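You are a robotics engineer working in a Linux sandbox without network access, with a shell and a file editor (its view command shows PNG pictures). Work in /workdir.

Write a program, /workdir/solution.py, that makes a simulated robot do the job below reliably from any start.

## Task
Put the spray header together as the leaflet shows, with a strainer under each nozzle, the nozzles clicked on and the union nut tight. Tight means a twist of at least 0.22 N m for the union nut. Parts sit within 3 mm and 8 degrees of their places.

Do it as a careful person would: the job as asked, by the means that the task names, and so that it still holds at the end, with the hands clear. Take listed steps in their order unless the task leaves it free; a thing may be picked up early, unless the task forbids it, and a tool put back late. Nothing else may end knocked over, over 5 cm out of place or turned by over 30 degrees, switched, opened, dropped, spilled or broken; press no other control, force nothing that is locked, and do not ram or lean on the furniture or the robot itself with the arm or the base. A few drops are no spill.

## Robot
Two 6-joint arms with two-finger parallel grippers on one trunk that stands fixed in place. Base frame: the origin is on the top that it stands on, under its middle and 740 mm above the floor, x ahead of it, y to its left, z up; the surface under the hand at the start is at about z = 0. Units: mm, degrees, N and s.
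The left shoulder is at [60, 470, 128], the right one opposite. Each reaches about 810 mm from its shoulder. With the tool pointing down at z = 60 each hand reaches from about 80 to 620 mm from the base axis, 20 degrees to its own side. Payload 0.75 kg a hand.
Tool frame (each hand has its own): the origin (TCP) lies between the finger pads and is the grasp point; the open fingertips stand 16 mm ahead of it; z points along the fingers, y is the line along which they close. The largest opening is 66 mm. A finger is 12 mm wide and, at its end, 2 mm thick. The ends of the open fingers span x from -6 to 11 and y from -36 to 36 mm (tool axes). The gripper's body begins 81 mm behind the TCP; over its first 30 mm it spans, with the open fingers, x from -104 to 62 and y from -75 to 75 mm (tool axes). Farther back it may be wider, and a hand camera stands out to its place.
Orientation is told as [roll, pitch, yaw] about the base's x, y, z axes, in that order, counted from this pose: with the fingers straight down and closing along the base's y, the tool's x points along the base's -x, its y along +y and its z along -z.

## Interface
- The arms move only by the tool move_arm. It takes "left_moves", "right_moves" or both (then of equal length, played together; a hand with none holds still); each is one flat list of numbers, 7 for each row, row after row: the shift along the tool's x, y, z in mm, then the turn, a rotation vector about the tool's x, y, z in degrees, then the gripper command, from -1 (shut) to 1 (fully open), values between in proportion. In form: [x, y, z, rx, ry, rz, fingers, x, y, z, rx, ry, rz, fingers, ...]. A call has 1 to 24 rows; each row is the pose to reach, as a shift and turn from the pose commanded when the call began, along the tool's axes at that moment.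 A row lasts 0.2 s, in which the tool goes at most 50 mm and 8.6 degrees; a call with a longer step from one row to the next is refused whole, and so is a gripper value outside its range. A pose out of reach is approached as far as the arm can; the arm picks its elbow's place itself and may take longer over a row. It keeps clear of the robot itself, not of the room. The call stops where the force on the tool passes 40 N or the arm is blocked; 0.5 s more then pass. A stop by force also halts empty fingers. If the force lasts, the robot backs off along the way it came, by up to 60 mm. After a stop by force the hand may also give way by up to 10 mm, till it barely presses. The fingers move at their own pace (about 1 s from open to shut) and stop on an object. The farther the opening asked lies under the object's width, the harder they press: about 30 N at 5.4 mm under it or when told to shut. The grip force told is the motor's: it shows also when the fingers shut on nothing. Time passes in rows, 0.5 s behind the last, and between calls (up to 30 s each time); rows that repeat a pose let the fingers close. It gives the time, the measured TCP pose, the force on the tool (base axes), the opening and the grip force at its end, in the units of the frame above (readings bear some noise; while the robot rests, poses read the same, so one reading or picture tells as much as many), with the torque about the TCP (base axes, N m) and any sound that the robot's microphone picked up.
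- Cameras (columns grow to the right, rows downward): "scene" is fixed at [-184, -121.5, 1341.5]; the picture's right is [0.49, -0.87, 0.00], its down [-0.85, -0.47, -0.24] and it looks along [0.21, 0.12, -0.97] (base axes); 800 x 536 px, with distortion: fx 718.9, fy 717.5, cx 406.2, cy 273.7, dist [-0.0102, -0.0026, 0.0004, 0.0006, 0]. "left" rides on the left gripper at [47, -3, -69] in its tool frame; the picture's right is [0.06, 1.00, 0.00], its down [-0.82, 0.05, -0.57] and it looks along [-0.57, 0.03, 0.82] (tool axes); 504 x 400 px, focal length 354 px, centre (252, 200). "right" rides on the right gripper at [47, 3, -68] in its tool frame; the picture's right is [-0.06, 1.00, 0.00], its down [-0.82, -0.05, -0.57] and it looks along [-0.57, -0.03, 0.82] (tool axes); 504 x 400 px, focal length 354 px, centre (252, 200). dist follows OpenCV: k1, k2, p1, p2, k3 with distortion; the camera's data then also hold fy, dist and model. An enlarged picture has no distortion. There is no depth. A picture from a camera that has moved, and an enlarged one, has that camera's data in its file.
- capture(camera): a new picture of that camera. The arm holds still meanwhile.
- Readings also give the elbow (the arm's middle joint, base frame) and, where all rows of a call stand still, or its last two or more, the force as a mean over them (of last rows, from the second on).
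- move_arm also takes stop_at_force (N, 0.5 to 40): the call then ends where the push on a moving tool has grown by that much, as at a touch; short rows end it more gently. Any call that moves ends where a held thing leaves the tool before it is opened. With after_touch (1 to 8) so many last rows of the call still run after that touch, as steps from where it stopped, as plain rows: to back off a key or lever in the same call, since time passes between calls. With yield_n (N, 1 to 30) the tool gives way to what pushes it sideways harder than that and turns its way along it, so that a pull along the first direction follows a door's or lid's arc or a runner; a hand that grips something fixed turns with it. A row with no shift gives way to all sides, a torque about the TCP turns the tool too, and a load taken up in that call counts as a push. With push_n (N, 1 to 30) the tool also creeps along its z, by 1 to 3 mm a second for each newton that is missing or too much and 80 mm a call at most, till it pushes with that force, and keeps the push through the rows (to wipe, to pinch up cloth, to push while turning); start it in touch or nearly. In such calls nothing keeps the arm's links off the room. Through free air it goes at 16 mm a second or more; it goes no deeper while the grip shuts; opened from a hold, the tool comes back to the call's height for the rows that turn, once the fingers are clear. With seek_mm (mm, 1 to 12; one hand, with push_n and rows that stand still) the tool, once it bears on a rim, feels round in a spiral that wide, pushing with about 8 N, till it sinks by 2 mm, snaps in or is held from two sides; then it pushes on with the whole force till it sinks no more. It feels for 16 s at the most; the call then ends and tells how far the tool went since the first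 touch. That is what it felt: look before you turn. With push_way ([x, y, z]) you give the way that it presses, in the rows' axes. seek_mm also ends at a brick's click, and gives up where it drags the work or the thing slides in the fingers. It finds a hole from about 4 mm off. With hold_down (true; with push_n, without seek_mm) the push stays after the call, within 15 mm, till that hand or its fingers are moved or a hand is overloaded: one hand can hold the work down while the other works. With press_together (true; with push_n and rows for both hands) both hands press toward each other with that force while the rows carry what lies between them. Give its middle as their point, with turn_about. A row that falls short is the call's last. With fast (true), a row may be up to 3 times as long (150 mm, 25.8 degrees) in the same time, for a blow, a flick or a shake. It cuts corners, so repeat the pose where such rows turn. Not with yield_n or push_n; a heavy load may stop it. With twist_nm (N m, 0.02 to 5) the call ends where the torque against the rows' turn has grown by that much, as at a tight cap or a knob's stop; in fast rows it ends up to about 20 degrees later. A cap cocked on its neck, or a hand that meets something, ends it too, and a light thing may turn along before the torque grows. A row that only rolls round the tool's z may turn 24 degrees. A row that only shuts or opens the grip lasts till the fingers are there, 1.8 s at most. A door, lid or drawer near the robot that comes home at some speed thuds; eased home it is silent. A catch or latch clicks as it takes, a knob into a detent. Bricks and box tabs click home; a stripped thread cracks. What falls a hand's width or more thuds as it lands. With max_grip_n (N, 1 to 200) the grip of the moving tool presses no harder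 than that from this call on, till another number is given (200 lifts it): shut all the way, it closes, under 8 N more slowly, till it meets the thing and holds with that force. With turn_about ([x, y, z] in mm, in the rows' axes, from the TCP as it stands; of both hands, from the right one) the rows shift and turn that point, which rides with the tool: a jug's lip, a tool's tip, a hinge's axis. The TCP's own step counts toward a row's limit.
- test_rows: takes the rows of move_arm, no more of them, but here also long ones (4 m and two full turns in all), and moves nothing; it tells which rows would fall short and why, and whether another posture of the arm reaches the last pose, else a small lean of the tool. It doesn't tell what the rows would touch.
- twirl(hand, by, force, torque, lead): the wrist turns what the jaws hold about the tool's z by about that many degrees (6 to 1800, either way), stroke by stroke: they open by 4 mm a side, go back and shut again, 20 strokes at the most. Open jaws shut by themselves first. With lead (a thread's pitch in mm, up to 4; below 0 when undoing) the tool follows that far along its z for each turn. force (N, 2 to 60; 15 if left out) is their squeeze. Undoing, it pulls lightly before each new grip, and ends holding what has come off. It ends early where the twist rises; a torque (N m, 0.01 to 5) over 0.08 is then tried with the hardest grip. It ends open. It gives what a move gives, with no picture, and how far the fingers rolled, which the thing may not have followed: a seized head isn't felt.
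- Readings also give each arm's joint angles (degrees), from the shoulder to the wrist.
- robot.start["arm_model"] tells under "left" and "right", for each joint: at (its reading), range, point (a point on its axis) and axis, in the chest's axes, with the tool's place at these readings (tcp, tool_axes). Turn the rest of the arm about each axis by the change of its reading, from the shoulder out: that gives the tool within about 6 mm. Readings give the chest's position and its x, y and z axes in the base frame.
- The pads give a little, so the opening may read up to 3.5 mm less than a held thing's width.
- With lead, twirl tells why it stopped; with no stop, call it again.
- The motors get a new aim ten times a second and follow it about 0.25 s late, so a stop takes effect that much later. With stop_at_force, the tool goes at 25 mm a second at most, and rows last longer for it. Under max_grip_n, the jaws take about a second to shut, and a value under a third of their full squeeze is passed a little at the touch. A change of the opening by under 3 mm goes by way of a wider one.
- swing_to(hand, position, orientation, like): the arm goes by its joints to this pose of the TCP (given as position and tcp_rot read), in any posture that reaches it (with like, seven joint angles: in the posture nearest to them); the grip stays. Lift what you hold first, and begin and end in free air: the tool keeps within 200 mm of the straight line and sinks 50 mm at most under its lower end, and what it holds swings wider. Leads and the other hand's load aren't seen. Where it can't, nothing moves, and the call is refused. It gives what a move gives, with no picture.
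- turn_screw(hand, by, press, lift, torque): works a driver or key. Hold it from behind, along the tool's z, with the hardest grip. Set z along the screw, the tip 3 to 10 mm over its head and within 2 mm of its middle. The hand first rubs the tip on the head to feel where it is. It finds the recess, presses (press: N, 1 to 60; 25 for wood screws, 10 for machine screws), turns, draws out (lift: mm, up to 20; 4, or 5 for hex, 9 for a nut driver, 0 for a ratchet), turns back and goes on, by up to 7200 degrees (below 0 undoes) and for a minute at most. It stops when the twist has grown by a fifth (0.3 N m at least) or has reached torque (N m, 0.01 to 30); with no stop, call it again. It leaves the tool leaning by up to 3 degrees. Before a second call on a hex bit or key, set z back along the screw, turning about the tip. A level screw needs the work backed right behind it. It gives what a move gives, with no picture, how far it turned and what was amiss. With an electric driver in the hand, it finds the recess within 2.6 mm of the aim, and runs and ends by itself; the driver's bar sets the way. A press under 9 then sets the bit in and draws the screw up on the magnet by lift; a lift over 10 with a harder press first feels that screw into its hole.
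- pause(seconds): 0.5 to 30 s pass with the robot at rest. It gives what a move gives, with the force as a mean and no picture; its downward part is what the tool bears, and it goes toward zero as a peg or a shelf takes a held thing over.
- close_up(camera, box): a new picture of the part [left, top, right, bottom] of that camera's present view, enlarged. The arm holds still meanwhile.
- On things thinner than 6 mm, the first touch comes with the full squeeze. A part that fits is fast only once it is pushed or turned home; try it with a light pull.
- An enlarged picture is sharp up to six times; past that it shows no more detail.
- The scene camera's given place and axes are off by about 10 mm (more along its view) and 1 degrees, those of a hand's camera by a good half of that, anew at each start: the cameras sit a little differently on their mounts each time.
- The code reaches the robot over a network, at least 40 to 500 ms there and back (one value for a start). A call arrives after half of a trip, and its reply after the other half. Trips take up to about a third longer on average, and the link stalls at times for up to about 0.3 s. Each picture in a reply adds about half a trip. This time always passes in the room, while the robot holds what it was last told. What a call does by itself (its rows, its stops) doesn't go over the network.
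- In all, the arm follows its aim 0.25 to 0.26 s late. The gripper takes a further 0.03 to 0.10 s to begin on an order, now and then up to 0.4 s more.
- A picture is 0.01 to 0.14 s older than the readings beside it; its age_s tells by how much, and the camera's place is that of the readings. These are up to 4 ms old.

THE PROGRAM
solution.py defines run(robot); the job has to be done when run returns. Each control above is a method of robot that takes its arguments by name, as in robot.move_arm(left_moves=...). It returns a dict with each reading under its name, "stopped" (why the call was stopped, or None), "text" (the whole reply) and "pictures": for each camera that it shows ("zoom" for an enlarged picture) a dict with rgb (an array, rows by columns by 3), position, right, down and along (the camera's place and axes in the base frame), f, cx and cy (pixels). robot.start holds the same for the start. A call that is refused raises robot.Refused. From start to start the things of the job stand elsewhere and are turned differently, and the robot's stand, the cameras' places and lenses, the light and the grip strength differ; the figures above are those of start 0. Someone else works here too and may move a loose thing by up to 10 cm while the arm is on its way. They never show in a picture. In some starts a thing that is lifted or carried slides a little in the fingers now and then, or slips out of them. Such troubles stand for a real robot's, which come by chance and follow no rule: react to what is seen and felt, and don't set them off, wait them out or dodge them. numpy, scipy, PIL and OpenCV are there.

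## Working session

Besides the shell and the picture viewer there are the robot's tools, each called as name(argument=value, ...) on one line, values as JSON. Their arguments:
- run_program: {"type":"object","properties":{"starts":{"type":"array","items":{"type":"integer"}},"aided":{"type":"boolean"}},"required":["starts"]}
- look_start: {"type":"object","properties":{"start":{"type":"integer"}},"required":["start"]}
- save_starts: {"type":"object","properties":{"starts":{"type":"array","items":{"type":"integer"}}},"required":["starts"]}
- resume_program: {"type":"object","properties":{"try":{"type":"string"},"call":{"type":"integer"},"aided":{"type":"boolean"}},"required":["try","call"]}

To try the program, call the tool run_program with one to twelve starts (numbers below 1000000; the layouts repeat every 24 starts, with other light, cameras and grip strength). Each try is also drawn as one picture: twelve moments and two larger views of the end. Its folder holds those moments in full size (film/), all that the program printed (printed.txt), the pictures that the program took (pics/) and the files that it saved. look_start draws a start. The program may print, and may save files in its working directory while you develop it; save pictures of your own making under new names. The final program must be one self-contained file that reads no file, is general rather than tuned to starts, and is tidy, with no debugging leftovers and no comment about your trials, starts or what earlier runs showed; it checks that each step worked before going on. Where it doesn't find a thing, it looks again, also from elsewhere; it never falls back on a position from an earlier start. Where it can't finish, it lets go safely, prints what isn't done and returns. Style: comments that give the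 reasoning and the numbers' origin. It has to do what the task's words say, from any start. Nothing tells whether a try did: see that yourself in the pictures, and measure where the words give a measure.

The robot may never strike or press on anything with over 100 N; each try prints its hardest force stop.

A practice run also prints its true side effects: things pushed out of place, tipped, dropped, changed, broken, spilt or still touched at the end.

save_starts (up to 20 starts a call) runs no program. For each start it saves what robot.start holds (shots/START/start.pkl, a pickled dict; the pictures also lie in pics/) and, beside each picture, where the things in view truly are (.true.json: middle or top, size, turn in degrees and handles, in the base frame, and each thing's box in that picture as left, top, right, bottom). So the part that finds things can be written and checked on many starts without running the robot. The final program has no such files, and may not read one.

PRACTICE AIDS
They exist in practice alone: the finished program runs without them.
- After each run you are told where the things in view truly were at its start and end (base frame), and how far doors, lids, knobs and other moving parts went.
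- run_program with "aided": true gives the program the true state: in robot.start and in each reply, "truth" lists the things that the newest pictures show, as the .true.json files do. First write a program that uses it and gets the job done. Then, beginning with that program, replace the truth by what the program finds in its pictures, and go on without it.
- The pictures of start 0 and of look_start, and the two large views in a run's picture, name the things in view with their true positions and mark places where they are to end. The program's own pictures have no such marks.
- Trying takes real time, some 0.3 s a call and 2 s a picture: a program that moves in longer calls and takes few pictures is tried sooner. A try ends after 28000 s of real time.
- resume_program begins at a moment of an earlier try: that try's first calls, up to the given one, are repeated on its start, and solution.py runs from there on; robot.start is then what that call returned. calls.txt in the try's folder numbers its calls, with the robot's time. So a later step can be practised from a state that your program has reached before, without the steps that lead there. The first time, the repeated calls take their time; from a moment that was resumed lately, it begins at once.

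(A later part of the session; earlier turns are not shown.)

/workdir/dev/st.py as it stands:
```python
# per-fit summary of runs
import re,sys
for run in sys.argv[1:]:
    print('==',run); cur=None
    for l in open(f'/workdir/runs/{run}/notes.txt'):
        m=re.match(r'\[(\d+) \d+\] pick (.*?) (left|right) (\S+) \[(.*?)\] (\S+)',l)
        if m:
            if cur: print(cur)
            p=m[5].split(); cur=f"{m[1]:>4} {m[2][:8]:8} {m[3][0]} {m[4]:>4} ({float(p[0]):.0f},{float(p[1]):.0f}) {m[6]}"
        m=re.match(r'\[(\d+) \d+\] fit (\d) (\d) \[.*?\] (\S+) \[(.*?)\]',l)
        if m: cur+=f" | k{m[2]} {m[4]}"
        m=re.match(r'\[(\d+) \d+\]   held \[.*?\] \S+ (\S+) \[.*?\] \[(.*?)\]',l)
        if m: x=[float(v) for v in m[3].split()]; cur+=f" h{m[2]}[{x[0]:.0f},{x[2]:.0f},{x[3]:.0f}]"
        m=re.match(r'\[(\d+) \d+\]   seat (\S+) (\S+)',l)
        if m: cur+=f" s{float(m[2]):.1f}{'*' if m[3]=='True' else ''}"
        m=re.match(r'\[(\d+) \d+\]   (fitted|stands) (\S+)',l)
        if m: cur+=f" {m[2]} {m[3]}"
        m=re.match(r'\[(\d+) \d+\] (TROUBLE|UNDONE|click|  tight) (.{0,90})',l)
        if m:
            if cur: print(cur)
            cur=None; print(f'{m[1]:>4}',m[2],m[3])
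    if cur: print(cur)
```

run_program(starts=[0,1,2,3,4,5,6,7,9,10,11,12], aided=true)

```text
start 0: the program ran to its end; ended at 1034 s after 721 calls; force stops 0; side effects: none; picture: runs/032_start0/film.png
truly, at the start (base frame, mm): spray header middle [203.0, 62.0, 20.0], turned -108.0 degrees; jet strainer middle [61.0, 302.0, 16.0], turned 111.0 degrees; jet strainer middle [103.0, 318.0, 16.0], turned 111.0 degrees; jet strainer middle [144.0, 333.0, 16.0], turned 111.0 degrees; jet strainer middle [185.0, 349.0, 16.0], turned 111.0 degrees; jet strainer middle [77.0, 261.0, 16.0], turned 111.0 degrees; jet strainer middle [118.0, 277.0, 16.0], turned 111.0 degrees; jet strainer middle [159.0, 292.0, 16.0], turned 111.0 degrees; jet strainer middle [200.0, 308.0, 16.0], turned 111.0 degrees; flow restrictor middle [337.0, 173.0, 14.0], turned 127.0 degrees; sealing washer middle [336.0, 129.0, 4.0], turned 87.0 degrees; hose tail middle [352.0, 63.0, 22.0], turned 94.0 degrees; red nozzle middle [148.0, -133.0, 17.0], turned 99.0 degrees; blue nozzle middle [88.0, -191.0, 17.0], turned 85.0 degrees; blue nozzle middle [33.0, -217.0, 17.0], turned 105.0 degrees; red nozzle middle [223.0, -139.0, 17.0], turned 76.0 degrees
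truly, at the end (base frame, mm): spray header middle [203.0, 62.0, 20.0], turned -108.0 degrees; hose tail middle [203.0, 62.0, 69.0], turned -161.0 degrees; red nozzle middle [126.0, -37.0, 41.0], turned 104.0 degrees; blue nozzle middle [262.0, 107.0, 41.0], turned 94.0 degrees; blue nozzle middle [143.0, 17.0, 41.0], turned 91.0 degrees; red nozzle middle [206.0, -63.0, 41.0], turned 86.0 degrees; red nozzle middle [280.0, 160.0, 41.0], turned -164.0 degrees; blue nozzle middle [223.0, -10.0, 41.0], turned 55.0 degrees; blue nozzle middle [183.0, 135.0, 41.0], turned -131.0 degrees; red nozzle middle [201.0, 186.0, 42.0], turned 133.0 degrees; union nut middle [203.0, 62.0, 47.0], turned 143.0 degrees; spout tube middle [310.0, 595.0, 68.0], turned 0.0 degrees; plunger knob middle [290.0, 515.0, 12.0], turned 90.0 degrees; portion collar middle [220.0, 515.0, 5.0], turned 90.0 degrees; portion collar middle [160.0, 515.0, 5.0], turned 90.0 degrees; strainer block middle [128.0, 318.0, 7.0], turned -68.0 degrees
[721 1034] UNDONE []

start 1: the program ran to its end; ended at 1212 s after 792 calls; force stops 0; side effects: none; picture: runs/032_start1/film.png
truly, at the start (base frame, mm): spray header middle [174.0, 98.0, 20.0], turned -81.0 degrees; jet strainer middle [191.0, 390.0, 16.0], turned 68.0 degrees; jet strainer middle [231.0, 374.0, 16.0], turned 68.0 degrees; jet strainer middle [272.0, 357.0, 16.0], turned 68.0 degrees; jet strainer middle [313.0, 341.0, 16.0], turned 68.0 degrees; jet strainer middle [174.0, 349.0, 16.0], turned 68.0 degrees; jet strainer middle [215.0, 333.0, 16.0], turned 68.0 degrees; jet strainer middle [256.0, 317.0, 16.0], turned 68.0 degrees; jet strainer middle [297.0, 300.0, 16.0], turned 68.0 degrees; flow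 restrictor middle [374.0, 187.0, 14.0], turned 79.0 degrees; sealing washer middle [349.0, 145.0, 4.0], turned 92.0 degrees; hose tail middle [290.0, 114.0, 22.0], turned 106.0 degrees; red nozzle middle [52.0, -89.0, 17.0], turned 80.0 degrees; blue nozzle middle [288.0, -53.0, 17.0], turned 111.0 degrees; blue nozzle middle [101.0, -278.0, 17.0], turned 75.0 degrees; red nozzle middle [209.0, -129.0, 17.0], turned 65.0 degrees
truly, at the end (base frame, mm): spray header middle [175.0, 99.0, 20.0], turned -81.0 degrees; jet strainer middle [115.0, 210.0, 36.0], turned 20.0 degrees; hose tail middle [175.0, 99.0, 69.0], turned 87.0 degrees; red nozzle middle [198.0, 222.0, 41.0], turned 19.0 degrees; blue nozzle middle [207.0, 166.0, 42.0], turned 113.0 degrees; blue nozzle middle [143.0, 32.0, 42.0], turned 73.0 degrees; red nozzle middle [234.0, -11.0, 41.0], turned 68.0 degrees; red nozzle middle [151.0, -23.0, 41.0], turned 42.0 degrees; blue nozzle middle [226.0, 44.0, 41.0], turned -172.0 degrees; blue nozzle middle [124.0, 154.0, 41.0], turned -121.0 degrees; red nozzle middle [115.0, 209.0, 41.0], turned -130.0 degrees; union nut middle [175.0, 99.0, 47.0], turned -152.0 degrees; strainer block middle [235.0, 356.0, 7.0], turned -111.0 degrees; spout tube middle [310.0, 595.0, 68.0], turned 0.0 degrees; plunger knob middle [290.0, 515.0, 12.0], turned 90.0 degrees; portion collar middle [220.0, 515.0, 5.0], turned 90.0 degrees
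Trouble: the place for the blue nozzle is not where it was.
[792 1212] UNDONE []

start 2: the program ran to its end; ended at 1247 s after 722 calls; force stops 0; side effects: none; picture: runs/032_start2/film.png
truly, at the start (base frame, mm): spray header middle [188.0, 78.0, 20.0], turned -91.0 degrees; jet strainer middle [24.0, 341.0, 16.0], turned 96.0 degrees; jet strainer middle [68.0, 346.0, 16.0], turned 96.0 degrees; jet strainer middle [111.0, 351.0, 16.0], turned 96.0 degrees; jet strainer middle [155.0, 356.0, 16.0], turned 96.0 degrees; jet strainer middle [29.0, 297.0, 16.0], turned 96.0 degrees; jet strainer middle [72.0, 302.0, 16.0], turned 96.0 degrees; jet strainer middle [116.0, 307.0, 16.0], turned 96.0 degrees; jet strainer middle [160.0, 312.0, 16.0], turned 96.0 degrees; flow restrictor middle [276.0, 286.0, 14.0], turned 111.0 degrees; sealing washer middle [285.0, 107.0, 4.0], turned 109.0 degrees; hose tail middle [341.0, 44.0, 22.0], turned 84.0 degrees; red nozzle middle [69.0, -85.0, 17.0], turned 95.0 degrees; blue nozzle middle [136.0, -117.0, 17.0], turned 112.0 degrees; blue nozzle middle [68.0, -203.0, 17.0], turned 73.0 degrees; red nozzle middle [90.0, 7.0, 17.0], turned 62.0 degrees
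truly, at the end (base frame, mm): spray header middle [188.0, 78.0, 20.0], turned -91.0 degrees; jet strainer middle [22.0, 341.0, 16.0], turned 98.0 degrees; jet strainer middle [66.0, 347.0, 16.0], turned 98.0 degrees; jet strainer middle [109.0, 353.0, 16.0], turned 98.0 degrees; jet strainer middle [148.0, 197.0, 36.0], turned 73.0 degrees; jet strainer middle [28.0, 298.0, 16.0], turned 98.0 degrees; jet strainer middle [72.0, 303.0, 16.0], turned 98.0 degrees; jet strainer middle [115.0, 309.0, 16.0], turned 98.0 degrees; jet strainer middle [159.0, 315.0, 16.0], turned 98.0 degrees; hose tail middle [188.0, 78.0, 69.0], turned -170.0 degrees; red nozzle middle [69.0, -85.0, 17.0], turned 95.0 degrees; blue nozzle middle [136.0, -117.0, 17.0], turned 112.0 degrees; blue nozzle middle [68.0, -203.0, 17.0], turned 73.0 degrees; red nozzle middle [90.0, 7.0, 17.0], turned 62.0 degrees; red nozzle middle [117.0, -197.0, 17.0], turned 95.0 degrees; blue nozzle middle [226.0, -285.0, 17.0], turned 127.0 degrees
Trouble: the strainer was not gripped.
Trouble: the left hand did not get to [121. 353.  66.].
Trouble: the left hand did not get to [121. 354.  66.].
Trouble: the left hand did not get to [121. 353.  66.].
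Trouble: the left hand did not get to [121. 353.  66.].
Trouble: the left hand did not get to [121. 354.  66.].
Trouble: the left hand did not get to [121. 353.  66.].
Trouble: the left hand did not get to [121. 353.  66.].
Trouble: the left hand did not get to [121. 353.  66.].
Trouble: the left hand did not get to [121. 354.  66.].
[722 1247] UNDONE ['7 x strainer not fitted', '4 x blue nozzle not fitted', '4 x red nozzle not fitted']

start 3: the program ran to its end; ended at 1101 s after 747 calls; force stops 0; side effects: none; picture: runs/032_start3/film.png
truly, at the start (base frame, mm): spray header middle [199.0, 21.0, 20.0], turned -100.0 degrees; jet strainer middle [214.0, 309.0, 16.0], turned 109.0 degrees; jet strainer middle [255.0, 323.0, 16.0], turned 109.0 degrees; jet strainer middle [297.0, 337.0, 16.0], turned 109.0 degrees; jet strainer middle [339.0, 352.0, 16.0], turned 109.0 degrees; jet strainer middle [228.0, 267.0, 16.0], turned 109.0 degrees; jet strainer middle [270.0, 282.0, 16.0], turned 109.0 degrees; jet strainer middle [311.0, 296.0, 16.0], turned 109.0 degrees; jet strainer middle [353.0, 310.0, 16.0], turned 109.0 degrees; flow restrictor middle [309.0, 117.0, 14.0], turned 93.0 degrees; sealing washer middle [338.0, 73.0, 4.0], turned 89.0 degrees; hose tail middle [341.0, 14.0, 22.0], turned 64.0 degrees; red nozzle middle [76.0, -61.0, 17.0], turned 60.0 degrees; blue nozzle middle [219.0, -229.0, 17.0], turned 93.0 degrees; blue nozzle middle [164.0, -165.0, 17.0], turned 64.0 degrees; red nozzle middle [228.0, -183.0, 17.0], turned 92.0 degrees
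truly, at the end (base frame, mm): spray header middle [199.0, 21.0, 20.0], turned -100.0 degrees; jet strainer middle [137.0, -88.0, 36.0], turned 39.0 degrees; flow restrictor middle [199.0, 21.0, 38.0], turned 178.0 degrees; hose tail middle [199.0, 20.0, 69.0], turned 169.0 degrees; red nozzle middle [178.0, 144.0, 41.0], turned 46.0 degrees; blue nozzle middle [147.0, -34.0, 42.0], turned 109.0 degrees; blue nozzle middle [168.0, 89.0, 41.0], turned 73.0 degrees; red nozzle middle [138.0, -88.0, 42.0], turned 111.0 degrees; red nozzle middle [261.0, 130.0, 41.0], turned -174.0 degrees; blue nozzle middle [230.0, -47.0, 41.0], turned -52.0 degrees; blue nozzle middle [251.0, 74.0, 41.0], turned -178.0 degrees; red nozzle middle [221.0, -102.0, 41.0], turned -6.0 degrees; union nut middle [199.0, 21.0, 47.0], turned 25.0 degrees; plunger knob middle [290.0, 465.0, 12.0], turned 90.0 degrees; strainer block middle [272.0, 319.0, 7.0], turned -71.0 degrees; portion collar middle [220.0, 465.0, 5.0], turned 90.0 degrees
Trouble: the blue nozzle was not gripped.
[747 1101] UNDONE []

start 4: the program ran to its end; ended at 1104 s after 733 calls; force stops 0; side effects: none; picture: runs/032_start4/film.png
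truly, at the start (base frame, mm): spray header middle [193.0, -113.0, 20.0], turned -67.0 degrees; jet strainer middle [78.0, 152.0, 16.0], turned 117.0 degrees; jet strainer middle [118.0, 171.0, 16.0], turned 117.0 degrees; jet strainer middle [157.0, 191.0, 16.0], turned 117.0 degrees; jet strainer middle [196.0, 211.0, 16.0], turned 117.0 degrees; jet strainer middle [98.0, 112.0, 16.0], turned 117.0 degrees; jet strainer middle [138.0, 132.0, 16.0], turned 117.0 degrees; jet strainer middle [177.0, 152.0, 16.0], turned 117.0 degrees; jet strainer middle [216.0, 172.0, 16.0], turned 117.0 degrees; flow restrictor middle [354.0, -29.0, 14.0], turned 75.0 degrees; sealing washer middle [339.0, -83.0, 4.0], turned 104.0 degrees; hose tail middle [340.0, -150.0, 22.0], turned 83.0 degrees; red nozzle middle [144.0, -300.0, 17.0], turned 79.0 degrees; blue nozzle middle [213.0, -387.0, 17.0], turned 91.0 degrees; blue nozzle middle [82.0, -338.0, 17.0], turned 119.0 degrees; red nozzle middle [230.0, -328.0, 17.0], turned 91.0 degrees
truly, at the end (base frame, mm): spray header middle [192.0, -115.0, 20.0], turned -68.0 degrees; jet strainer middle [130.0, -74.0, 36.0], turned 111.0 degrees; hose tail middle [192.0, -115.0, 69.0], turned 58.0 degrees; red nozzle middle [109.0, -22.0, 41.0], turned 106.0 degrees; blue nozzle middle [255.0, -156.0, 41.0], turned 61.0 degrees; blue nozzle middle [130.0, -74.0, 41.0], turned 131.0 degrees; red nozzle middle [199.0, -240.0, 41.0], turned 125.0 degrees; red nozzle middle [186.0, 10.0, 41.0], turned 51.0 degrees; blue nozzle middle [177.0, -188.0, 41.0], turned 60.0 degrees; blue nozzle middle [208.0, -41.0, 41.0], turned 3.0 degrees; red nozzle middle [276.0, -208.0, 41.0], turned 175.0 degrees; union nut middle [192.0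, -115.0, 47.0], turned -14.0 degrees; spout tube middle [310.0, 395.0, 68.0], turned 0.0 degrees; small ball middle [218.0, 395.0, 11.0], turned 90.0 degrees; drying block middle [230.0, 395.0, 17.0], turned -90.0 degrees; plunger knob middle [290.0, 315.0, 12.0], turned 90.0 degrees
[733 1104] UNDONE []

start 5: the program ran to its end; ended at 481 s after 292 calls; force stops 0; side effects: none; picture: runs/032_start5/film.png
truly, at the start (base frame, mm): spray header middle [237.0, 103.0, 20.0], turned -92.0 degrees; jet strainer middle [141.0, 382.0, 16.0], turned 82.0 degrees; jet strainer middle [185.0, 376.0, 16.0], turned 82.0 degrees; jet strainer middle [228.0, 370.0, 16.0], turned 82.0 degrees; jet strainer middle [272.0, 363.0, 16.0], turned 82.0 degrees; jet strainer middle [135.0, 339.0, 16.0], turned 82.0 degrees; jet strainer middle [178.0, 332.0, 16.0], turned 82.0 degrees; jet strainer middle [222.0, 326.0, 16.0], turned 82.0 degrees; jet strainer middle [266.0, 320.0, 16.0], turned 82.0 degrees; flow restrictor middle [357.0, 196.0, 14.0], turned 98.0 degrees; sealing washer middle [343.0, 145.0, 4.0], turned 63.0 degrees; hose tail middle [336.0, 30.0, 22.0], turned 95.0 degrees; red nozzle middle [82.0, -139.0, 17.0], turned 98.0 degrees; blue nozzle middle [140.0, -66.0, 17.0], turned 72.0 degrees; blue nozzle middle [156.0, -243.0, 17.0], turned 85.0 degrees; red nozzle middle [210.0, -147.0, 17.0], turned 121.0 degrees
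truly, at the end (base frame, mm): spray header middle [236.0, 104.0, 20.0], turned -92.0 degrees; jet strainer middle [141.0, 382.0, 16.0], turned 82.0 degrees; jet strainer middle [185.0, 376.0, 16.0], turned 82.0 degrees; jet strainer middle [135.0, 339.0, 16.0], turned 82.0 degrees; jet strainer middle [178.0, 332.0, 16.0], turned 82.0 degrees; jet strainer middle [222.0, 326.0, 16.0], turned 82.0 degrees; jet strainer middle [266.0, 320.0, 16.0], turned 82.0 degrees; hose tail middle [236.0, 104.0, 69.0], turned 123.0 degrees; red nozzle middle [82.0, -139.0, 17.0], turned 98.0 degrees; blue nozzle middle [140.0, -66.0, 17.0], turned 72.0 degrees; blue nozzle middle [156.0, -243.0, 17.0], turned 85.0 degrees; red nozzle middle [210.0, -147.0, 17.0], turned 121.0 degrees; red nozzle middle [146.0, -184.0, 17.0], turned 98.0 degrees; blue nozzle middle [339.0, -198.0, 17.0], turned 112.0 degrees; blue nozzle middle [256.0, -227.0, 17.0], turned 96.0 degrees; red nozzle middle [269.0, -91.0, 17.0], turned 115.0 degrees
Trouble: the strainer was not gripped.
Trouble: the left hand did not get to [290. 400. 220.].
Trouble: the left hand did not get to [290. 400. 220.].
Trouble: the left hand did not get to [290. 400. 220.].
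Trouble: the left hand did not get to [290. 400. 220.].
Trouble: the left hand did not get to [290. 400. 220.].
Trouble: the left hand did not get to [290. 400. 220.].
Trouble: the left hand did not get to [290. 400. 220.].
Trouble: the left hand did not get to [290. 400. 220.].
Trouble: the left hand did not get to [290. 400. 220.].
[292 480] Traceback (most recent call last):
  File "solution.py", line 1516, in run
    b.work(); b.free_hands(); note('UNDONE',b.undone())
              ~~~~~~~~~~~~^^
  File "solution.py", line 1426, in free_hands
    withdraw(arm)
    ~~~~~~~~^^^^^
  File "solution.py", line 686, in withdraw
    travel(arm, rest)
    ~~~~~~^^^^^^^^^^^
  File "solution.py", line 679, in travel
    raise Trouble(f"the {arm.hand} hand did not get to {np.round(goal[:3])}")
<run_path>.Trouble: the left hand did not get to [290. 400. 220.]

start 6: the program ran to its end; ended at 3287 s after 1793 calls; force stops 1, the hardest at 40 N; side effects: none; picture: runs/032_start6/film.png
truly, at the start (base frame, mm): spray header middle [230.0, 111.0, 20.0], turned -94.0 degrees; jet strainer middle [205.0, 410.0, 16.0], turned 68.0 degrees; jet strainer middle [245.0, 393.0, 16.0], turned 68.0 degrees; jet strainer middle [286.0, 377.0, 16.0], turned 68.0 degrees; jet strainer middle [327.0, 361.0, 16.0], turned 68.0 degrees; jet strainer middle [188.0, 369.0, 16.0], turned 68.0 degrees; jet strainer middle [229.0, 352.0, 16.0], turned 68.0 degrees; jet strainer middle [270.0, 336.0, 16.0], turned 68.0 degrees; jet strainer middle [311.0, 320.0, 16.0], turned 68.0 degrees; flow restrictor middle [349.0, 179.0, 14.0], turned 65.0 degrees; sealing washer middle [345.0, 123.0, 4.0], turned 78.0 degrees; hose tail middle [345.0, 55.0, 22.0], turned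 102.0 degrees; red nozzle middle [139.0, -83.0, 17.0], turned 97.0 degrees; blue nozzle middle [208.0, -189.0, 17.0], turned 64.0 degrees; blue nozzle middle [213.0, -292.0, 17.0], turned 122.0 degrees; red nozzle middle [324.0, -114.0, 17.0], turned 64.0 degrees
truly, at the end (base frame, mm): spray header middle [230.0, 113.0, 20.0], turned -94.0 degrees; jet strainer middle [179.0, -2.0, 36.0], turned 25.0 degrees; jet strainer middle [263.0, -8.0, 36.0], turned 33.0 degrees; hose tail middle [230.0, 113.0, 69.0], turned 94.0 degrees; red nozzle middle [196.0, 234.0, 42.0], turned 119.0 degrees; blue nozzle middle [276.0, 171.0, 41.0], turned 31.0 degrees; blue nozzle middle [267.0, 47.0, 41.0], turned 137.0 degrees; red nozzle middle [283.0, 224.0, 46.0], turned 78.0 degrees; red nozzle middle [114.0, -211.0, 17.0], turned 71.0 degrees; blue nozzle middle [183.0, 54.0, 41.0], turned -133.0 degrees; blue nozzle middle [193.0, 177.0, 41.0], turned 106.0 degrees; red nozzle middle [347.0, 119.0, 17.0], turned -43.0 degrees; union nut middle [230.0, 113.0, 47.0], turned 82.0 degrees; strainer block middle [246.0, 371.0, 7.0], turned -111.0 degrees; spout tube middle [310.0, 595.0, 68.0], turned 0.0 degrees; plunger knob middle [290.0, 515.0, 12.0], turned 90.0 degrees
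Trouble: the flow restrictor is not at [343. 182.].
Trouble: the place for the blue nozzle is not where it was.
Trouble: the left hand was stopped: stopped in row 1 (left hand): the force on the tool passed its limit at 40 N (the readings are from after the stop); the commanded pose is now the measured one.
Trouble: the place for the red nozzle is not where it was.
Trouble: the place for the red nozzle is not where it was.
Trouble: the place for the red nozzle is not where it was.
Trouble: the place for the red nozzle is not where it was.
Trouble: the place for the red nozzle is not where it was.
Trouble: the place for the red nozzle is not where it was.
Trouble: the place for the red nozzle is not where it was.
[1793 3287] UNDONE ['3 x red nozzle not fitted']

start 7: the program ran to its end; ended at 495 s after 270 calls; force stops 0; side effects: union nut is still touched; picture: runs/032_start7/film.png
truly, at the start (base frame, mm): spray header middle [170.0, 80.0, 20.0], turned -91.0 degrees; jet strainer middle [247.0, 416.0, 16.0], turned 50.0 degrees; jet strainer middle [281.0, 387.0, 16.0], turned 50.0 degrees; jet strainer middle [315.0, 359.0, 16.0], turned 50.0 degrees; jet strainer middle [348.0, 331.0, 16.0], turned 50.0 degrees; jet strainer middle [219.0, 382.0, 16.0], turned 50.0 degrees; jet strainer middle [253.0, 354.0, 16.0], turned 50.0 degrees; jet strainer middle [286.0, 325.0, 16.0], turned 50.0 degrees; jet strainer middle [320.0, 297.0, 16.0], turned 50.0 degrees; flow restrictor middle [367.0, 190.0, 14.0], turned 120.0 degrees; sealing washer middle [286.0, 103.0, 4.0], turned 67.0 degrees; hose tail middle [361.0, 53.0, 22.0], turned 67.0 degrees; red nozzle middle [118.0, -96.0, 17.0], turned 107.0 degrees; blue nozzle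 middle [301.0, -52.0, 17.0], turned 95.0 degrees; blue nozzle middle [157.0, -271.0, 17.0], turned 119.0 degrees; red nozzle middle [182.0, -97.0, 17.0], turned 64.0 degrees
truly, at the end (base frame, mm): spray header middle [170.0, 80.0, 20.0], turned -91.0 degrees; jet strainer middle [247.0, 416.0, 16.0], turned 50.0 degrees; jet strainer middle [281.0, 387.0, 16.0], turned 50.0 degrees; jet strainer middle [315.0, 359.0, 16.0], turned 50.0 degrees; jet strainer middle [348.0, 331.0, 16.0], turned 50.0 degrees; jet strainer middle [219.0, 382.0, 16.0], turned 50.0 degrees; jet strainer middle [253.0, 354.0, 16.0], turned 50.0 degrees; jet strainer middle [286.0, 325.0, 16.0], turned 50.0 degrees; jet strainer middle [320.0, 297.0, 16.0], turned 50.0 degrees; flow restrictor middle [170.0, 80.0, 39.0], turned -154.0 degrees; sealing washer middle [171.0, 80.0, 44.0], turned 177.0 degrees; hose tail middle [171.0, 79.0, 70.0], turned 166.0 degrees; red nozzle middle [118.0, -96.0, 17.0], turned 107.0 degrees; blue nozzle middle [301.0, -52.0, 17.0], turned 95.0 degrees; blue nozzle middle [157.0, -271.0, 17.0], turned 119.0 degrees; red nozzle middle [182.0, -97.0, 17.0], turned 64.0 degrees
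Trouble: the washer is not at [283. 104.].
Trouble: the place for the union nut is not where it was.
Trouble: there is no room to put the union nut down.
Trouble: there is no room to put the union nut down.
Trouble: there is no room to put the union nut down.
Trouble: there is no room to put the union nut down.
Trouble: there is no room to put the union nut down.
Trouble: there is no room to put the union nut down.
Trouble: there is no room to put the union nut down.
Trouble: there is no room to put the union nut down.
[270 494] Traceback (most recent call last):
  File "solution.py", line 1516, in run
    b.work(); b.free_hands(); note('UNDONE',b.undone())
              ~~~~~~~~~~~~^^
  File "solution.py", line 1421, in free_hands
    self.put(arm)
    ~~~~~~~~^^^^^
  File "solution.py", line 1241, in put
    raise Trouble(f"there is no room to put the {grip.kind.name} down")
<run_path>.Trouble: there is no room to put the union nut down

start 9: the program ran to its end; ended at 1654 s after 855 calls; force stops 0; side effects: none; picture: runs/032_start9/film.png
truly, at the start (base frame, mm): spray header middle [174.0, 23.0, 20.0], turned -73.0 degrees; jet strainer middle [44.0, 310.0, 16.0], turned 107.0 degrees; jet strainer middle [86.0, 323.0, 16.0], turned 107.0 degrees; jet strainer middle [128.0, 337.0, 16.0], turned 107.0 degrees; jet strainer middle [170.0, 350.0, 16.0], turned 107.0 degrees; jet strainer middle [57.0, 268.0, 16.0], turned 107.0 degrees; jet strainer middle [99.0, 281.0, 16.0], turned 107.0 degrees; jet strainer middle [141.0, 295.0, 16.0], turned 107.0 degrees; jet strainer middle [183.0, 308.0, 16.0], turned 107.0 degrees; flow restrictor middle [335.0, 151.0, 14.0], turned 55.0 degrees; sealing washer middle [369.0, 108.0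, 4.0], turned 94.0 degrees; hose tail middle [327.0, 0.0, 22.0], turned 82.0 degrees; red nozzle middle [38.0, -121.0, 17.0], turned 120.0 degrees; blue nozzle middle [118.0, -169.0, 17.0], turned 84.0 degrees; blue nozzle middle [260.0, -309.0, 17.0], turned 90.0 degrees; red nozzle middle [222.0, -165.0, 17.0], turned 89.0 degrees
truly, at the end (base frame, mm): spray header middle [173.0, 26.0, 20.0], turned -74.0 degrees; hose tail middle [174.0, 26.0, 69.0], turned 84.0 degrees; red nozzle middle [180.0, 151.0, 42.0], turned 104.0 degrees; blue nozzle middle [196.0, 97.0, 41.0], turned 85.0 degrees; blue nozzle middle [151.0, -45.0, 41.0], turned 118.0 degrees; red nozzle middle [247.0, -75.0, 41.0], turned 89.0 degrees; red nozzle middle [166.0, -99.0, 41.0], turned 59.0 degrees; blue nozzle middle [231.0, -21.0, 41.0], turned 169.0 degrees; blue nozzle middle [115.0, 73.0, 41.0], turned -118.0 degrees; red nozzle middle [100.0, 128.0, 41.0], turned 156.0 degrees; union nut middle [173.0, 26.0, 47.0], turned 113.0 degrees; spout tube middle [310.0, 545.0, 68.0], turned 0.0 degrees; plunger knob middle [290.0, 465.0, 12.0], turned 90.0 degrees; portion collar middle [220.0, 465.0, 5.0], turned 90.0 degrees; portion collar middle [160.0, 465.0, 5.0], turned 90.0 degrees; small ball middle [218.0, 545.0, 11.0], turned 90.0 degrees
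Trouble: the strainer did not stay in its place.
Trouble: the blue nozzle is not at [ 257. -312.].
[855 1654] UNDONE []

start 10: the program ran to its end; ended at 1141 s after 752 calls; force stops 0; side effects: none; picture: runs/032_start10/film.png
truly, at the start (base frame, mm): spray header middle [222.0, -89.0, 20.0], turned -83.0 degrees; jet strainer middle [224.0, 176.0, 16.0], turned 80.0 degrees; jet strainer middle [267.0, 169.0, 16.0], turned 80.0 degrees; jet strainer middle [310.0, 161.0, 16.0], turned 80.0 degrees; jet strainer middle [354.0, 154.0, 16.0], turned 80.0 degrees; jet strainer middle [216.0, 133.0, 16.0], turned 80.0 degrees; jet strainer middle [260.0, 125.0, 16.0], turned 80.0 degrees; jet strainer middle [303.0, 118.0, 16.0], turned 80.0 degrees; jet strainer middle [346.0, 111.0, 16.0], turned 80.0 degrees; flow restrictor middle [351.0, 9.0, 14.0], turned 97.0 degrees; sealing washer middle [345.0, -55.0, 4.0], turned 102.0 degrees; hose tail middle [340.0, -139.0, 22.0], turned 75.0 degrees; red nozzle middle [16.0, -201.0, 17.0], turned 91.0 degrees; blue nozzle middle [111.0, -316.0, 17.0], turned 119.0 degrees; blue nozzle middle [227.0, -375.0, 17.0], turned 95.0 degrees; red nozzle middle [212.0, -272.0, 17.0], turned 107.0 degrees
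truly, at the end (base frame, mm): spray header middle [221.0, -91.0, 20.0], turned -83.0 degrees; jet strainer middle [194.0, -214.0, 36.0], turned -114.0 degrees; hose tail middle [220.0, -91.0, 69.0], turned -30.0 degrees; red nozzle middle [247.0, 31.0, 41.0], turned -60.0 degrees; blue nozzle middle [254.0, -24.0, 41.0], turned 113.0 degrees; blue nozzle middle [270.0, -147.0, 41.0], turned 136.0 degrees; red nozzle middle [164.0, 21.0, 41.0], turned 88.0 degrees; red nozzle middle [278.0, -202.0, 41.0], turned 50.0 degrees; blue nozzle middle [187.0, -158.0, 41.0], turned 80.0 degrees; blue nozzle middle [171.0, -35.0, 41.0], turned 51.0 degrees; red nozzle middle [194.0, -213.0, 41.0], turned 130.0 degrees; union nut middle [221.0, -91.0, 47.0], turned -22.0 degrees; drying block middle [230.0, 395.0, 17.0], turned -90.0 degrees; plunger knob middle [290.0, 315.0, 12.0], turned 90.0 degrees; portion collar middle [220.0, 315.0, 5.0], turned 90.0 degrees; sauce pump leaflet middle [514.0, 560.0, 133.0], turned -90.0 degrees
[752 1141] UNDONE []

start 11: the program ran to its end; ended at 423 s after 219 calls; force stops 0; side effects: union nut is still touched; picture: runs/032_start11/film.png
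truly, at the start (base frame, mm): spray header middle [200.0, 60.0, 20.0], turned -88.0 degrees; jet strainer middle [191.0, 349.0, 16.0], turned 99.0 degrees; jet strainer middle [234.0, 356.0, 16.0], turned 99.0 degrees; jet strainer middle [277.0, 363.0, 16.0], turned 99.0 degrees; jet strainer middle [321.0, 370.0, 16.0], turned 99.0 degrees; jet strainer middle [198.0, 306.0, 16.0], turned 99.0 degrees; jet strainer middle [241.0, 313.0, 16.0], turned 99.0 degrees; jet strainer middle [285.0, 320.0, 16.0], turned 99.0 degrees; jet strainer middle [328.0, 327.0, 16.0], turned 99.0 degrees; flow restrictor middle [287.0, 248.0, 14.0], turned 87.0 degrees; sealing washer middle [314.0, 189.0, 4.0], turned 80.0 degrees; hose tail middle [314.0, 68.0, 22.0], turned 78.0 degrees; red nozzle middle [84.0, -58.0, 17.0], turned 71.0 degrees; blue nozzle middle [227.0, -194.0, 17.0], turned 90.0 degrees; blue nozzle middle [142.0, -124.0, 17.0], turned 104.0 degrees; red nozzle middle [322.0, -116.0, 17.0], turned 68.0 degrees
truly, at the end (base frame, mm): spray header middle [200.0, 60.0, 20.0], turned -88.0 degrees; jet strainer middle [191.0, 349.0, 16.0], turned 99.0 degrees; jet strainer middle [234.0, 356.0, 16.0], turned 99.0 degrees; jet strainer middle [277.0, 363.0, 16.0], turned 99.0 degrees; jet strainer middle [321.0, 370.0, 16.0], turned 99.0 degrees; jet strainer middle [198.0, 306.0, 16.0], turned 99.0 degrees; jet strainer middle [241.0, 313.0, 16.0], turned 99.0 degrees; jet strainer middle [285.0, 320.0, 16.0], turned 99.0 degrees; jet strainer middle [328.0, 327.0, 16.0], turned 99.0 degrees; flow restrictor middle [201.0, 61.0, 38.0], turned 61.0 degrees; sealing washer middle [201.0, 61.0, 44.0], turned 89.0 degrees; hose tail middle [201.0, 60.0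, 70.0], turned 65.0 degrees; red nozzle middle [84.0, -58.0, 17.0], turned 71.0 degrees; blue nozzle middle [227.0, -194.0, 17.0], turned 90.0 degrees; blue nozzle middle [142.0, -124.0, 17.0], turned 104.0 degrees; red nozzle middle [322.0, -116.0, 17.0], turned 68.0 degrees
Trouble: the place for the union nut is not where it was.
Trouble: there is no room to put the union nut down.
Trouble: there is no room to put the union nut down.
Trouble: there is no room to put the union nut down.
Trouble: there is no room to put the union nut down.
Trouble: there is no room to put the union nut down.
Trouble: there is no room to put the union nut down.
Trouble: there is no room to put the union nut down.
Trouble: there is no room to put the union nut down.
Trouble: there is no room to put the union nut down.
[219 422] Traceback (most recent call last):
  File "solution.py", line 1516, in run
    b.work(); b.free_hands(); note('UNDONE',b.undone())
              ~~~~~~~~~~~~^^
  File "solution.py", line 1421, in free_hands
    self.put(arm)
    ~~~~~~~~^^^^^
  File "solution.py", line 1241, in put
    raise Trouble(f"there is no room to put the {grip.kind.name} down")
<run_path>.Trouble: there is no room to put the union nut down

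start 12: the program ran to its end; ended at 1626 s after 1131 calls; force stops 0; side effects: none; picture: runs/032_start12/film.png
truly, at the start (base frame, mm): spray header middle [180.0, 75.0, 20.0], turned -94.0 degrees; jet strainer middle [178.0, 405.0, 16.0], turned 75.0 degrees; jet strainer middle [220.0, 394.0, 16.0], turned 75.0 degrees; jet strainer middle [263.0, 383.0, 16.0], turned 75.0 degrees; jet strainer middle [305.0, 371.0, 16.0], turned 75.0 degrees; jet strainer middle [167.0, 363.0, 16.0], turned 75.0 degrees; jet strainer middle [209.0, 352.0, 16.0], turned 75.0 degrees; jet strainer middle [252.0, 340.0, 16.0], turned 75.0 degrees; jet strainer middle [294.0, 329.0, 16.0], turned 75.0 degrees; flow restrictor middle [294.0, 79.0, 14.0], turned 85.0 degrees; sealing washer middle [325.0, 169.0, 4.0], turned 106.0 degrees; hose tail middle [364.0, 61.0, 22.0], turned 115.0 degrees; red nozzle middle [68.0, -88.0, 17.0], turned 85.0 degrees; blue nozzle middle [208.0, -189.0, 17.0], turned 108.0 degrees; blue nozzle middle [144.0, -289.0, 17.0], turned 105.0 degrees; red nozzle middle [215.0, -119.0, 17.0], turned 87.0 degrees
truly, at the end (base frame, mm): spray header middle [180.0, 76.0, 20.0], turned -94.0 degrees; jet strainer middle [129.0, -39.0, 36.0], turned 23.0 degrees; jet strainer middle [213.0, -45.0, 36.0], turned 123.0 degrees; hose tail middle [180.0, 77.0, 69.0], turned 142.0 degrees; red nozzle middle [147.0, 197.0, 41.0], turned 10.0 degrees; blue nozzle middle [226.0, 135.0, 41.0], turned 136.0 degrees; blue nozzle middle [217.0, 12.0, 41.0], turned 98.0 degrees; red nozzle middle [232.0, 184.0, 46.0], turned 98.0 degrees; red nozzle middle [58.0, -181.0, 17.0], turned 95.0 degrees; blue nozzle middle [134.0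, 18.0, 41.0], turned 104.0 degrees; blue nozzle middle [143.0, 141.0, 41.0], turned -180.0 degrees; red nozzle middle [278.0, -152.0, 17.0], turned 87.0 degrees; union nut middle [180.0, 76.0, 47.0], turned 86.0 degrees; strainer block middle [223.0, 376.0, 7.0], turned -105.0 degrees; spout tube middle [310.0, 595.0, 68.0], turned 0.0 degrees; plunger knob middle [290.0, 515.0, 12.0], turned 90.0 degrees
Trouble: a nozzle does not click on.
Trouble: a nozzle does not click on.
Trouble: a nozzle does not click on.
Trouble: a nozzle is not where it was.
Trouble: a nozzle is not where it was.
Trouble: a nozzle is not where it was.
Trouble: a nozzle is not where it was.
Trouble: a nozzle is not where it was.
Trouble: a nozzle is not where it was.
Trouble: a nozzle is not where it was.
[1131 1626] UNDONE ['2 x red nozzle not fitted', 'red nozzle not clicked on']
```

```bash
cd /workdir && python3 dev/st.py 032_start2 032_start5 032_start7 032_start11 | cut -c1-220; grep -n -A3 "pick strainer" runs/032_start2/notes.txt | tail -12 | cut -c1-250; grep -n -A3 "pick strainer" runs/032_start5/notes.txt | tail -12| cut -c1-250
```

```text
== 032_start2
 101 flow res l    0 (287,284) 0.92 | k8 0.92 h0.83[-1,0,1] s-0.5 fitted 0.93
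 123 washer   l    0 (293,105) 0.95 | k8 0.93 h0.62[0,1,-0] s1.1 fitted 0.86
 148 hose tai l    0 (348,40) 0.88 | k8 0.9 h0.73[-0,-1,-0] s0.4 fitted 0.85
 170 union nu l  -12 (318,-37) 0.74 | k8 0.86 h0.71[-1,1,1] s0.6 fitted 0.66
 282 strainer l    0 (166,356) 0.87 | k0 0.91 h0.77[0,-3,0] s1.3 fitted 0.88
 305 strainer l    0 (124,351) 0.87
 323 TROUBLE the strainer was not gripped []
 368 TROUBLE the left hand did not get to [121. 353.  66.] []
 413 TROUBLE the left hand did not get to [121. 354.  66.] []
 457 TROUBLE the left hand did not get to [121. 353.  66.] []
 501 TROUBLE the left hand did not get to [121. 353.  66.] []
 545 TROUBLE the left hand did not get to [121. 354.  66.] []
 589 TROUBLE the left hand did not get to [121. 353.  66.] []
 633 TROUBLE the left hand did not get to [121. 353.  66.] []
 677 TROUBLE the left hand did not get to [121. 353.  66.] []
 721 TROUBLE the left hand did not get to [121. 354.  66.] []
 722 UNDONE ['7 x strainer not fitted', '4 x blue nozzle not fitted', '4 x red nozzle not fitted']
== 032_start5
  89 flow res l    0 (355,198) 0.94 | k8 0.91 h0.66[-0,-1,0] s-0.3 fitted 0.92
 115 washer   l    0 (341,147) 0.91 | k8 0.93 h0.62[-1,-1,-1] s0.2 fitted 0.87
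 140 hose tai l    0 (336,33) 0.89 | k8 0.92 h0.65[1,-4,1] s1.4 fitted 0.87
 164 union nu r  -22 (346,-56) 0.78 | k8 0.86 h0.71[-0,0,0] s0.4 fitted 0.74
 266 strainer l   12 (137,383) 0.94
 281 TROUBLE the strainer was not gripped []
 283 TROUBLE the left hand did not get to [290. 400. 220.] []
 284 TROUBLE the left hand did not get to [290. 400. 220.] []
 285 TROUBLE the left hand did not get to [290. 400. 220.] []
 286 TROUBLE the left hand did not get to [290. 400. 220.] []
 287 TROUBLE the left hand did not get to [290. 400. 220.] []
 288 TROUBLE the left hand did not get to [290. 400. 220.] []
 289 TROUBLE the left hand did not get to [290. 400. 220.] []
 290 TROUBLE the left hand did not get to [290. 400. 220.] []
 291 TROUBLE the left hand did not get to [290. 400. 220.] []
== 032_start7
  89 flow res l   12 (364,191) 0.92 | k8 0.94 h0.85[-0,1,1] s0.7 fitted 0.94
 112 washer   l    0 (283,104) 0.0
 112 TROUBLE the washer is not at [283. 104.] []
 164 washer   l    0 (319,51) 0.84 | k8 0.93 h0.67[-1,0,2] s0.5 fitted 0.88
 188 hose tai l    0 (358,55) 0.88 | k8 0.96 h0.79[0,-0,1] s1.3 fitted 0.85
 210 union nu l    0 (273,34) 0.71 | k8 0.0
 218 TROUBLE the place for the union nut is not where it was []
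 270 TROUBLE there is no room to put the union nut down []
 270 TROUBLE there is no room to put the union nut down []
 270 TROUBLE there is no room to put the union nut down []
 270 TROUBLE there is no room to put the union nut down []
 270 TROUBLE there is no room to put the union nut down []
 270 TROUBLE there is no room to put the union nut down []
 270 TROUBLE there is no room to put the union nut down []
 270 TROUBLE there is no room to put the union nut down []
== 032_start11
  93 flow res l    0 (284,244) 0.89 | k8 0.9 h0.79[0,-1,1] s-0.2 fitted 0.89
 114 washer   l    0 (312,186) 0.93 | k8 0.89 h0.66[0,-1,1] s0.7 fitted 0.85
 138 hose tai l    0 (313,67) 0.92 | k8 0.87 h0.77[0,-2,1] s0.5 fitted 0.89
 159 union nu l  -12 (323,-20) 0.71 | k8 0.0
 167 TROUBLE the place for the union nut is not where it was []
 219 TROUBLE there is no room to put the union nut down []
 219 TROUBLE there is no room to put the union nut down []
 219 TROUBLE there is no room to put the union nut down []
 219 TROUBLE there is no room to put the union nut down []
 219 TROUBLE there is no room to put the union nut down []
 219 TROUBLE there is no room to put the union nut down []
 219 TROUBLE there is no room to put the union nut down []
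 219 TROUBLE there is no room to put the union nut down []
 219 TROUBLE there is no room to put the union nut down []
71:[282 530] pick strainer left 0 [165.61 355.91  19.     0.     0.   -47.24] 0.87 [ 1.21 -2.29  0.  ]
72-[288 539]   grip 10.6 [-1.05  0.25 -0.9  -0.    0.25]
73-[290 543] fit 0 0 [157.64 196.02  38.09   0.     0.   -70.39] 0.91 [-0.99  0.95  0.  ]
74-[291 543]   held [-0.96  0.   14.09] 0 0.77 [0.76 0.76 0.76 0.76 0.77] [ 0.32 -0.02 -2.57  0.22]
--
78:[305 564] pick strainer left 0 [123.5  351.17  19.     0.     0.   -61.9 ] 0.87 [-2.8 -0.2  0. ]
79-[323 583]   grip 0.1 [ 4.28 -0.47 43.06 -0.23 -0.47]
80-[323 583] TROUBLE the strainer was not gripped []
81-[331 603] inspect 2 0 {0: 0.92, 1: 0.05}
70:[266 453] pick strainer left 12 [137.17 383.38  19.     0.    12.   -48.37] 0.94 [-0.8  -0.27  0.  ]
71-[281 470]   grip 0.2 [ 0.8  -0.61 11.94 -0.01 -0.06]
72-[281 470] TROUBLE the strainer was not gripped []
73-[283 472] TROUBLE the left hand did not get to [290. 400. 220.] []
```

```bash
cd /workdir && python3 dev/st.py 032_start6 032_start12 | cut -c1-220
```

```text
== 032_start6
  91 flow res l    0 (343,182) 0.0
  91 TROUBLE the flow restrictor is not at [343. 182.] []
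 142 flow res l    0 (374,235) 0.87 | k8 0.86 h0.82[-1,1,1] s15.1 fitted 0.92
 161 washer   l    0 (340,124) 0.92 | k8 0.92 h0.71[-1,0,2] s1.0 fitted 0.85
 184 hose tai l    0 (340,56) 0.92 | k8 0.85 h0.77[0,-2,1] s0.3 fitted 0.87
 208 union nu l  -12 (352,-36) 0.74 | k8 0.86 h0.7[0,-2,1] s1.3 fitted 0.68
 331 strainer l    0 (198,410) 0.91 | k7 0.89 h0.82[-1,0,-0] s-0.3 fitted 0.89
 354 strainer l    0 (239,393) 0.88 | k6 0.87 h0.7[-0,0,1] s0.6 fitted 0.91
 378 strainer l    0 (280,377) 0.88 | k5 0.85 h0.75[-0,1,0] s1.3 fitted 0.89
 401 strainer l    0 (181,369) 0.91 | k4 0.86 h0.71[-0,0,1] s1.0 fitted 0.89
 425 strainer l    0 (321,361) 0.9 | k3 0.86 h0.66[-0,-0,0] s1.4 fitted 0.89
 448 strainer l    0 (222,352) 0.87 | k2 0.86 h0.75[0,-0,0] s1.7 fitted 0.9
 470 strainer l    0 (263,336) 0.89 | k1 0.87 h0.77[-1,0,0] s1.5 fitted 0.87
 495 strainer l    0 (304,320) 0.89 | k0 0.83 h0.77[-0,0,0] s12.5 fitted 0.88
 519 blue noz r   12 (403,-162) 0.9 h0.86[-1,-0,1] stands 0.41
 570 blue noz l    0 (341,1) 0.83 | k5 0.89 h0.84[3,-4,1] s8.1 s0.3* fitted 0.86
 598 blue noz r    0 (201,-189) 0.88 h0.76[-0,-1,1] stands -0.44
 622 blue noz l    0 (341,2) 0.85 | k4 0.92 h0.83[0,-4,2] s6.7 s-0.7* fitted 0.84
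 654 blue noz r    0 (303,-229) 0.89 | k3 0.31
 664 TROUBLE the place for the blue nozzle is not where it was []Traceback (most recent call last):
  File "/workdir/dev/st.py", line 13, in <module>
    if m: x=[float(v) for v in m[3].split()]; cur+=f" h{m[2]}[{x[0]:.0f},{x[2]:.0f},{x[3]:.0f}]"
                                              ^^^^^^^^^^^^^^^^^^^^^^^^^^^^^^^^^^^^^^^^^^^^^^^^^^
TypeError: unsupported operand type(s) for +=: 'NoneType' and 'str'
```

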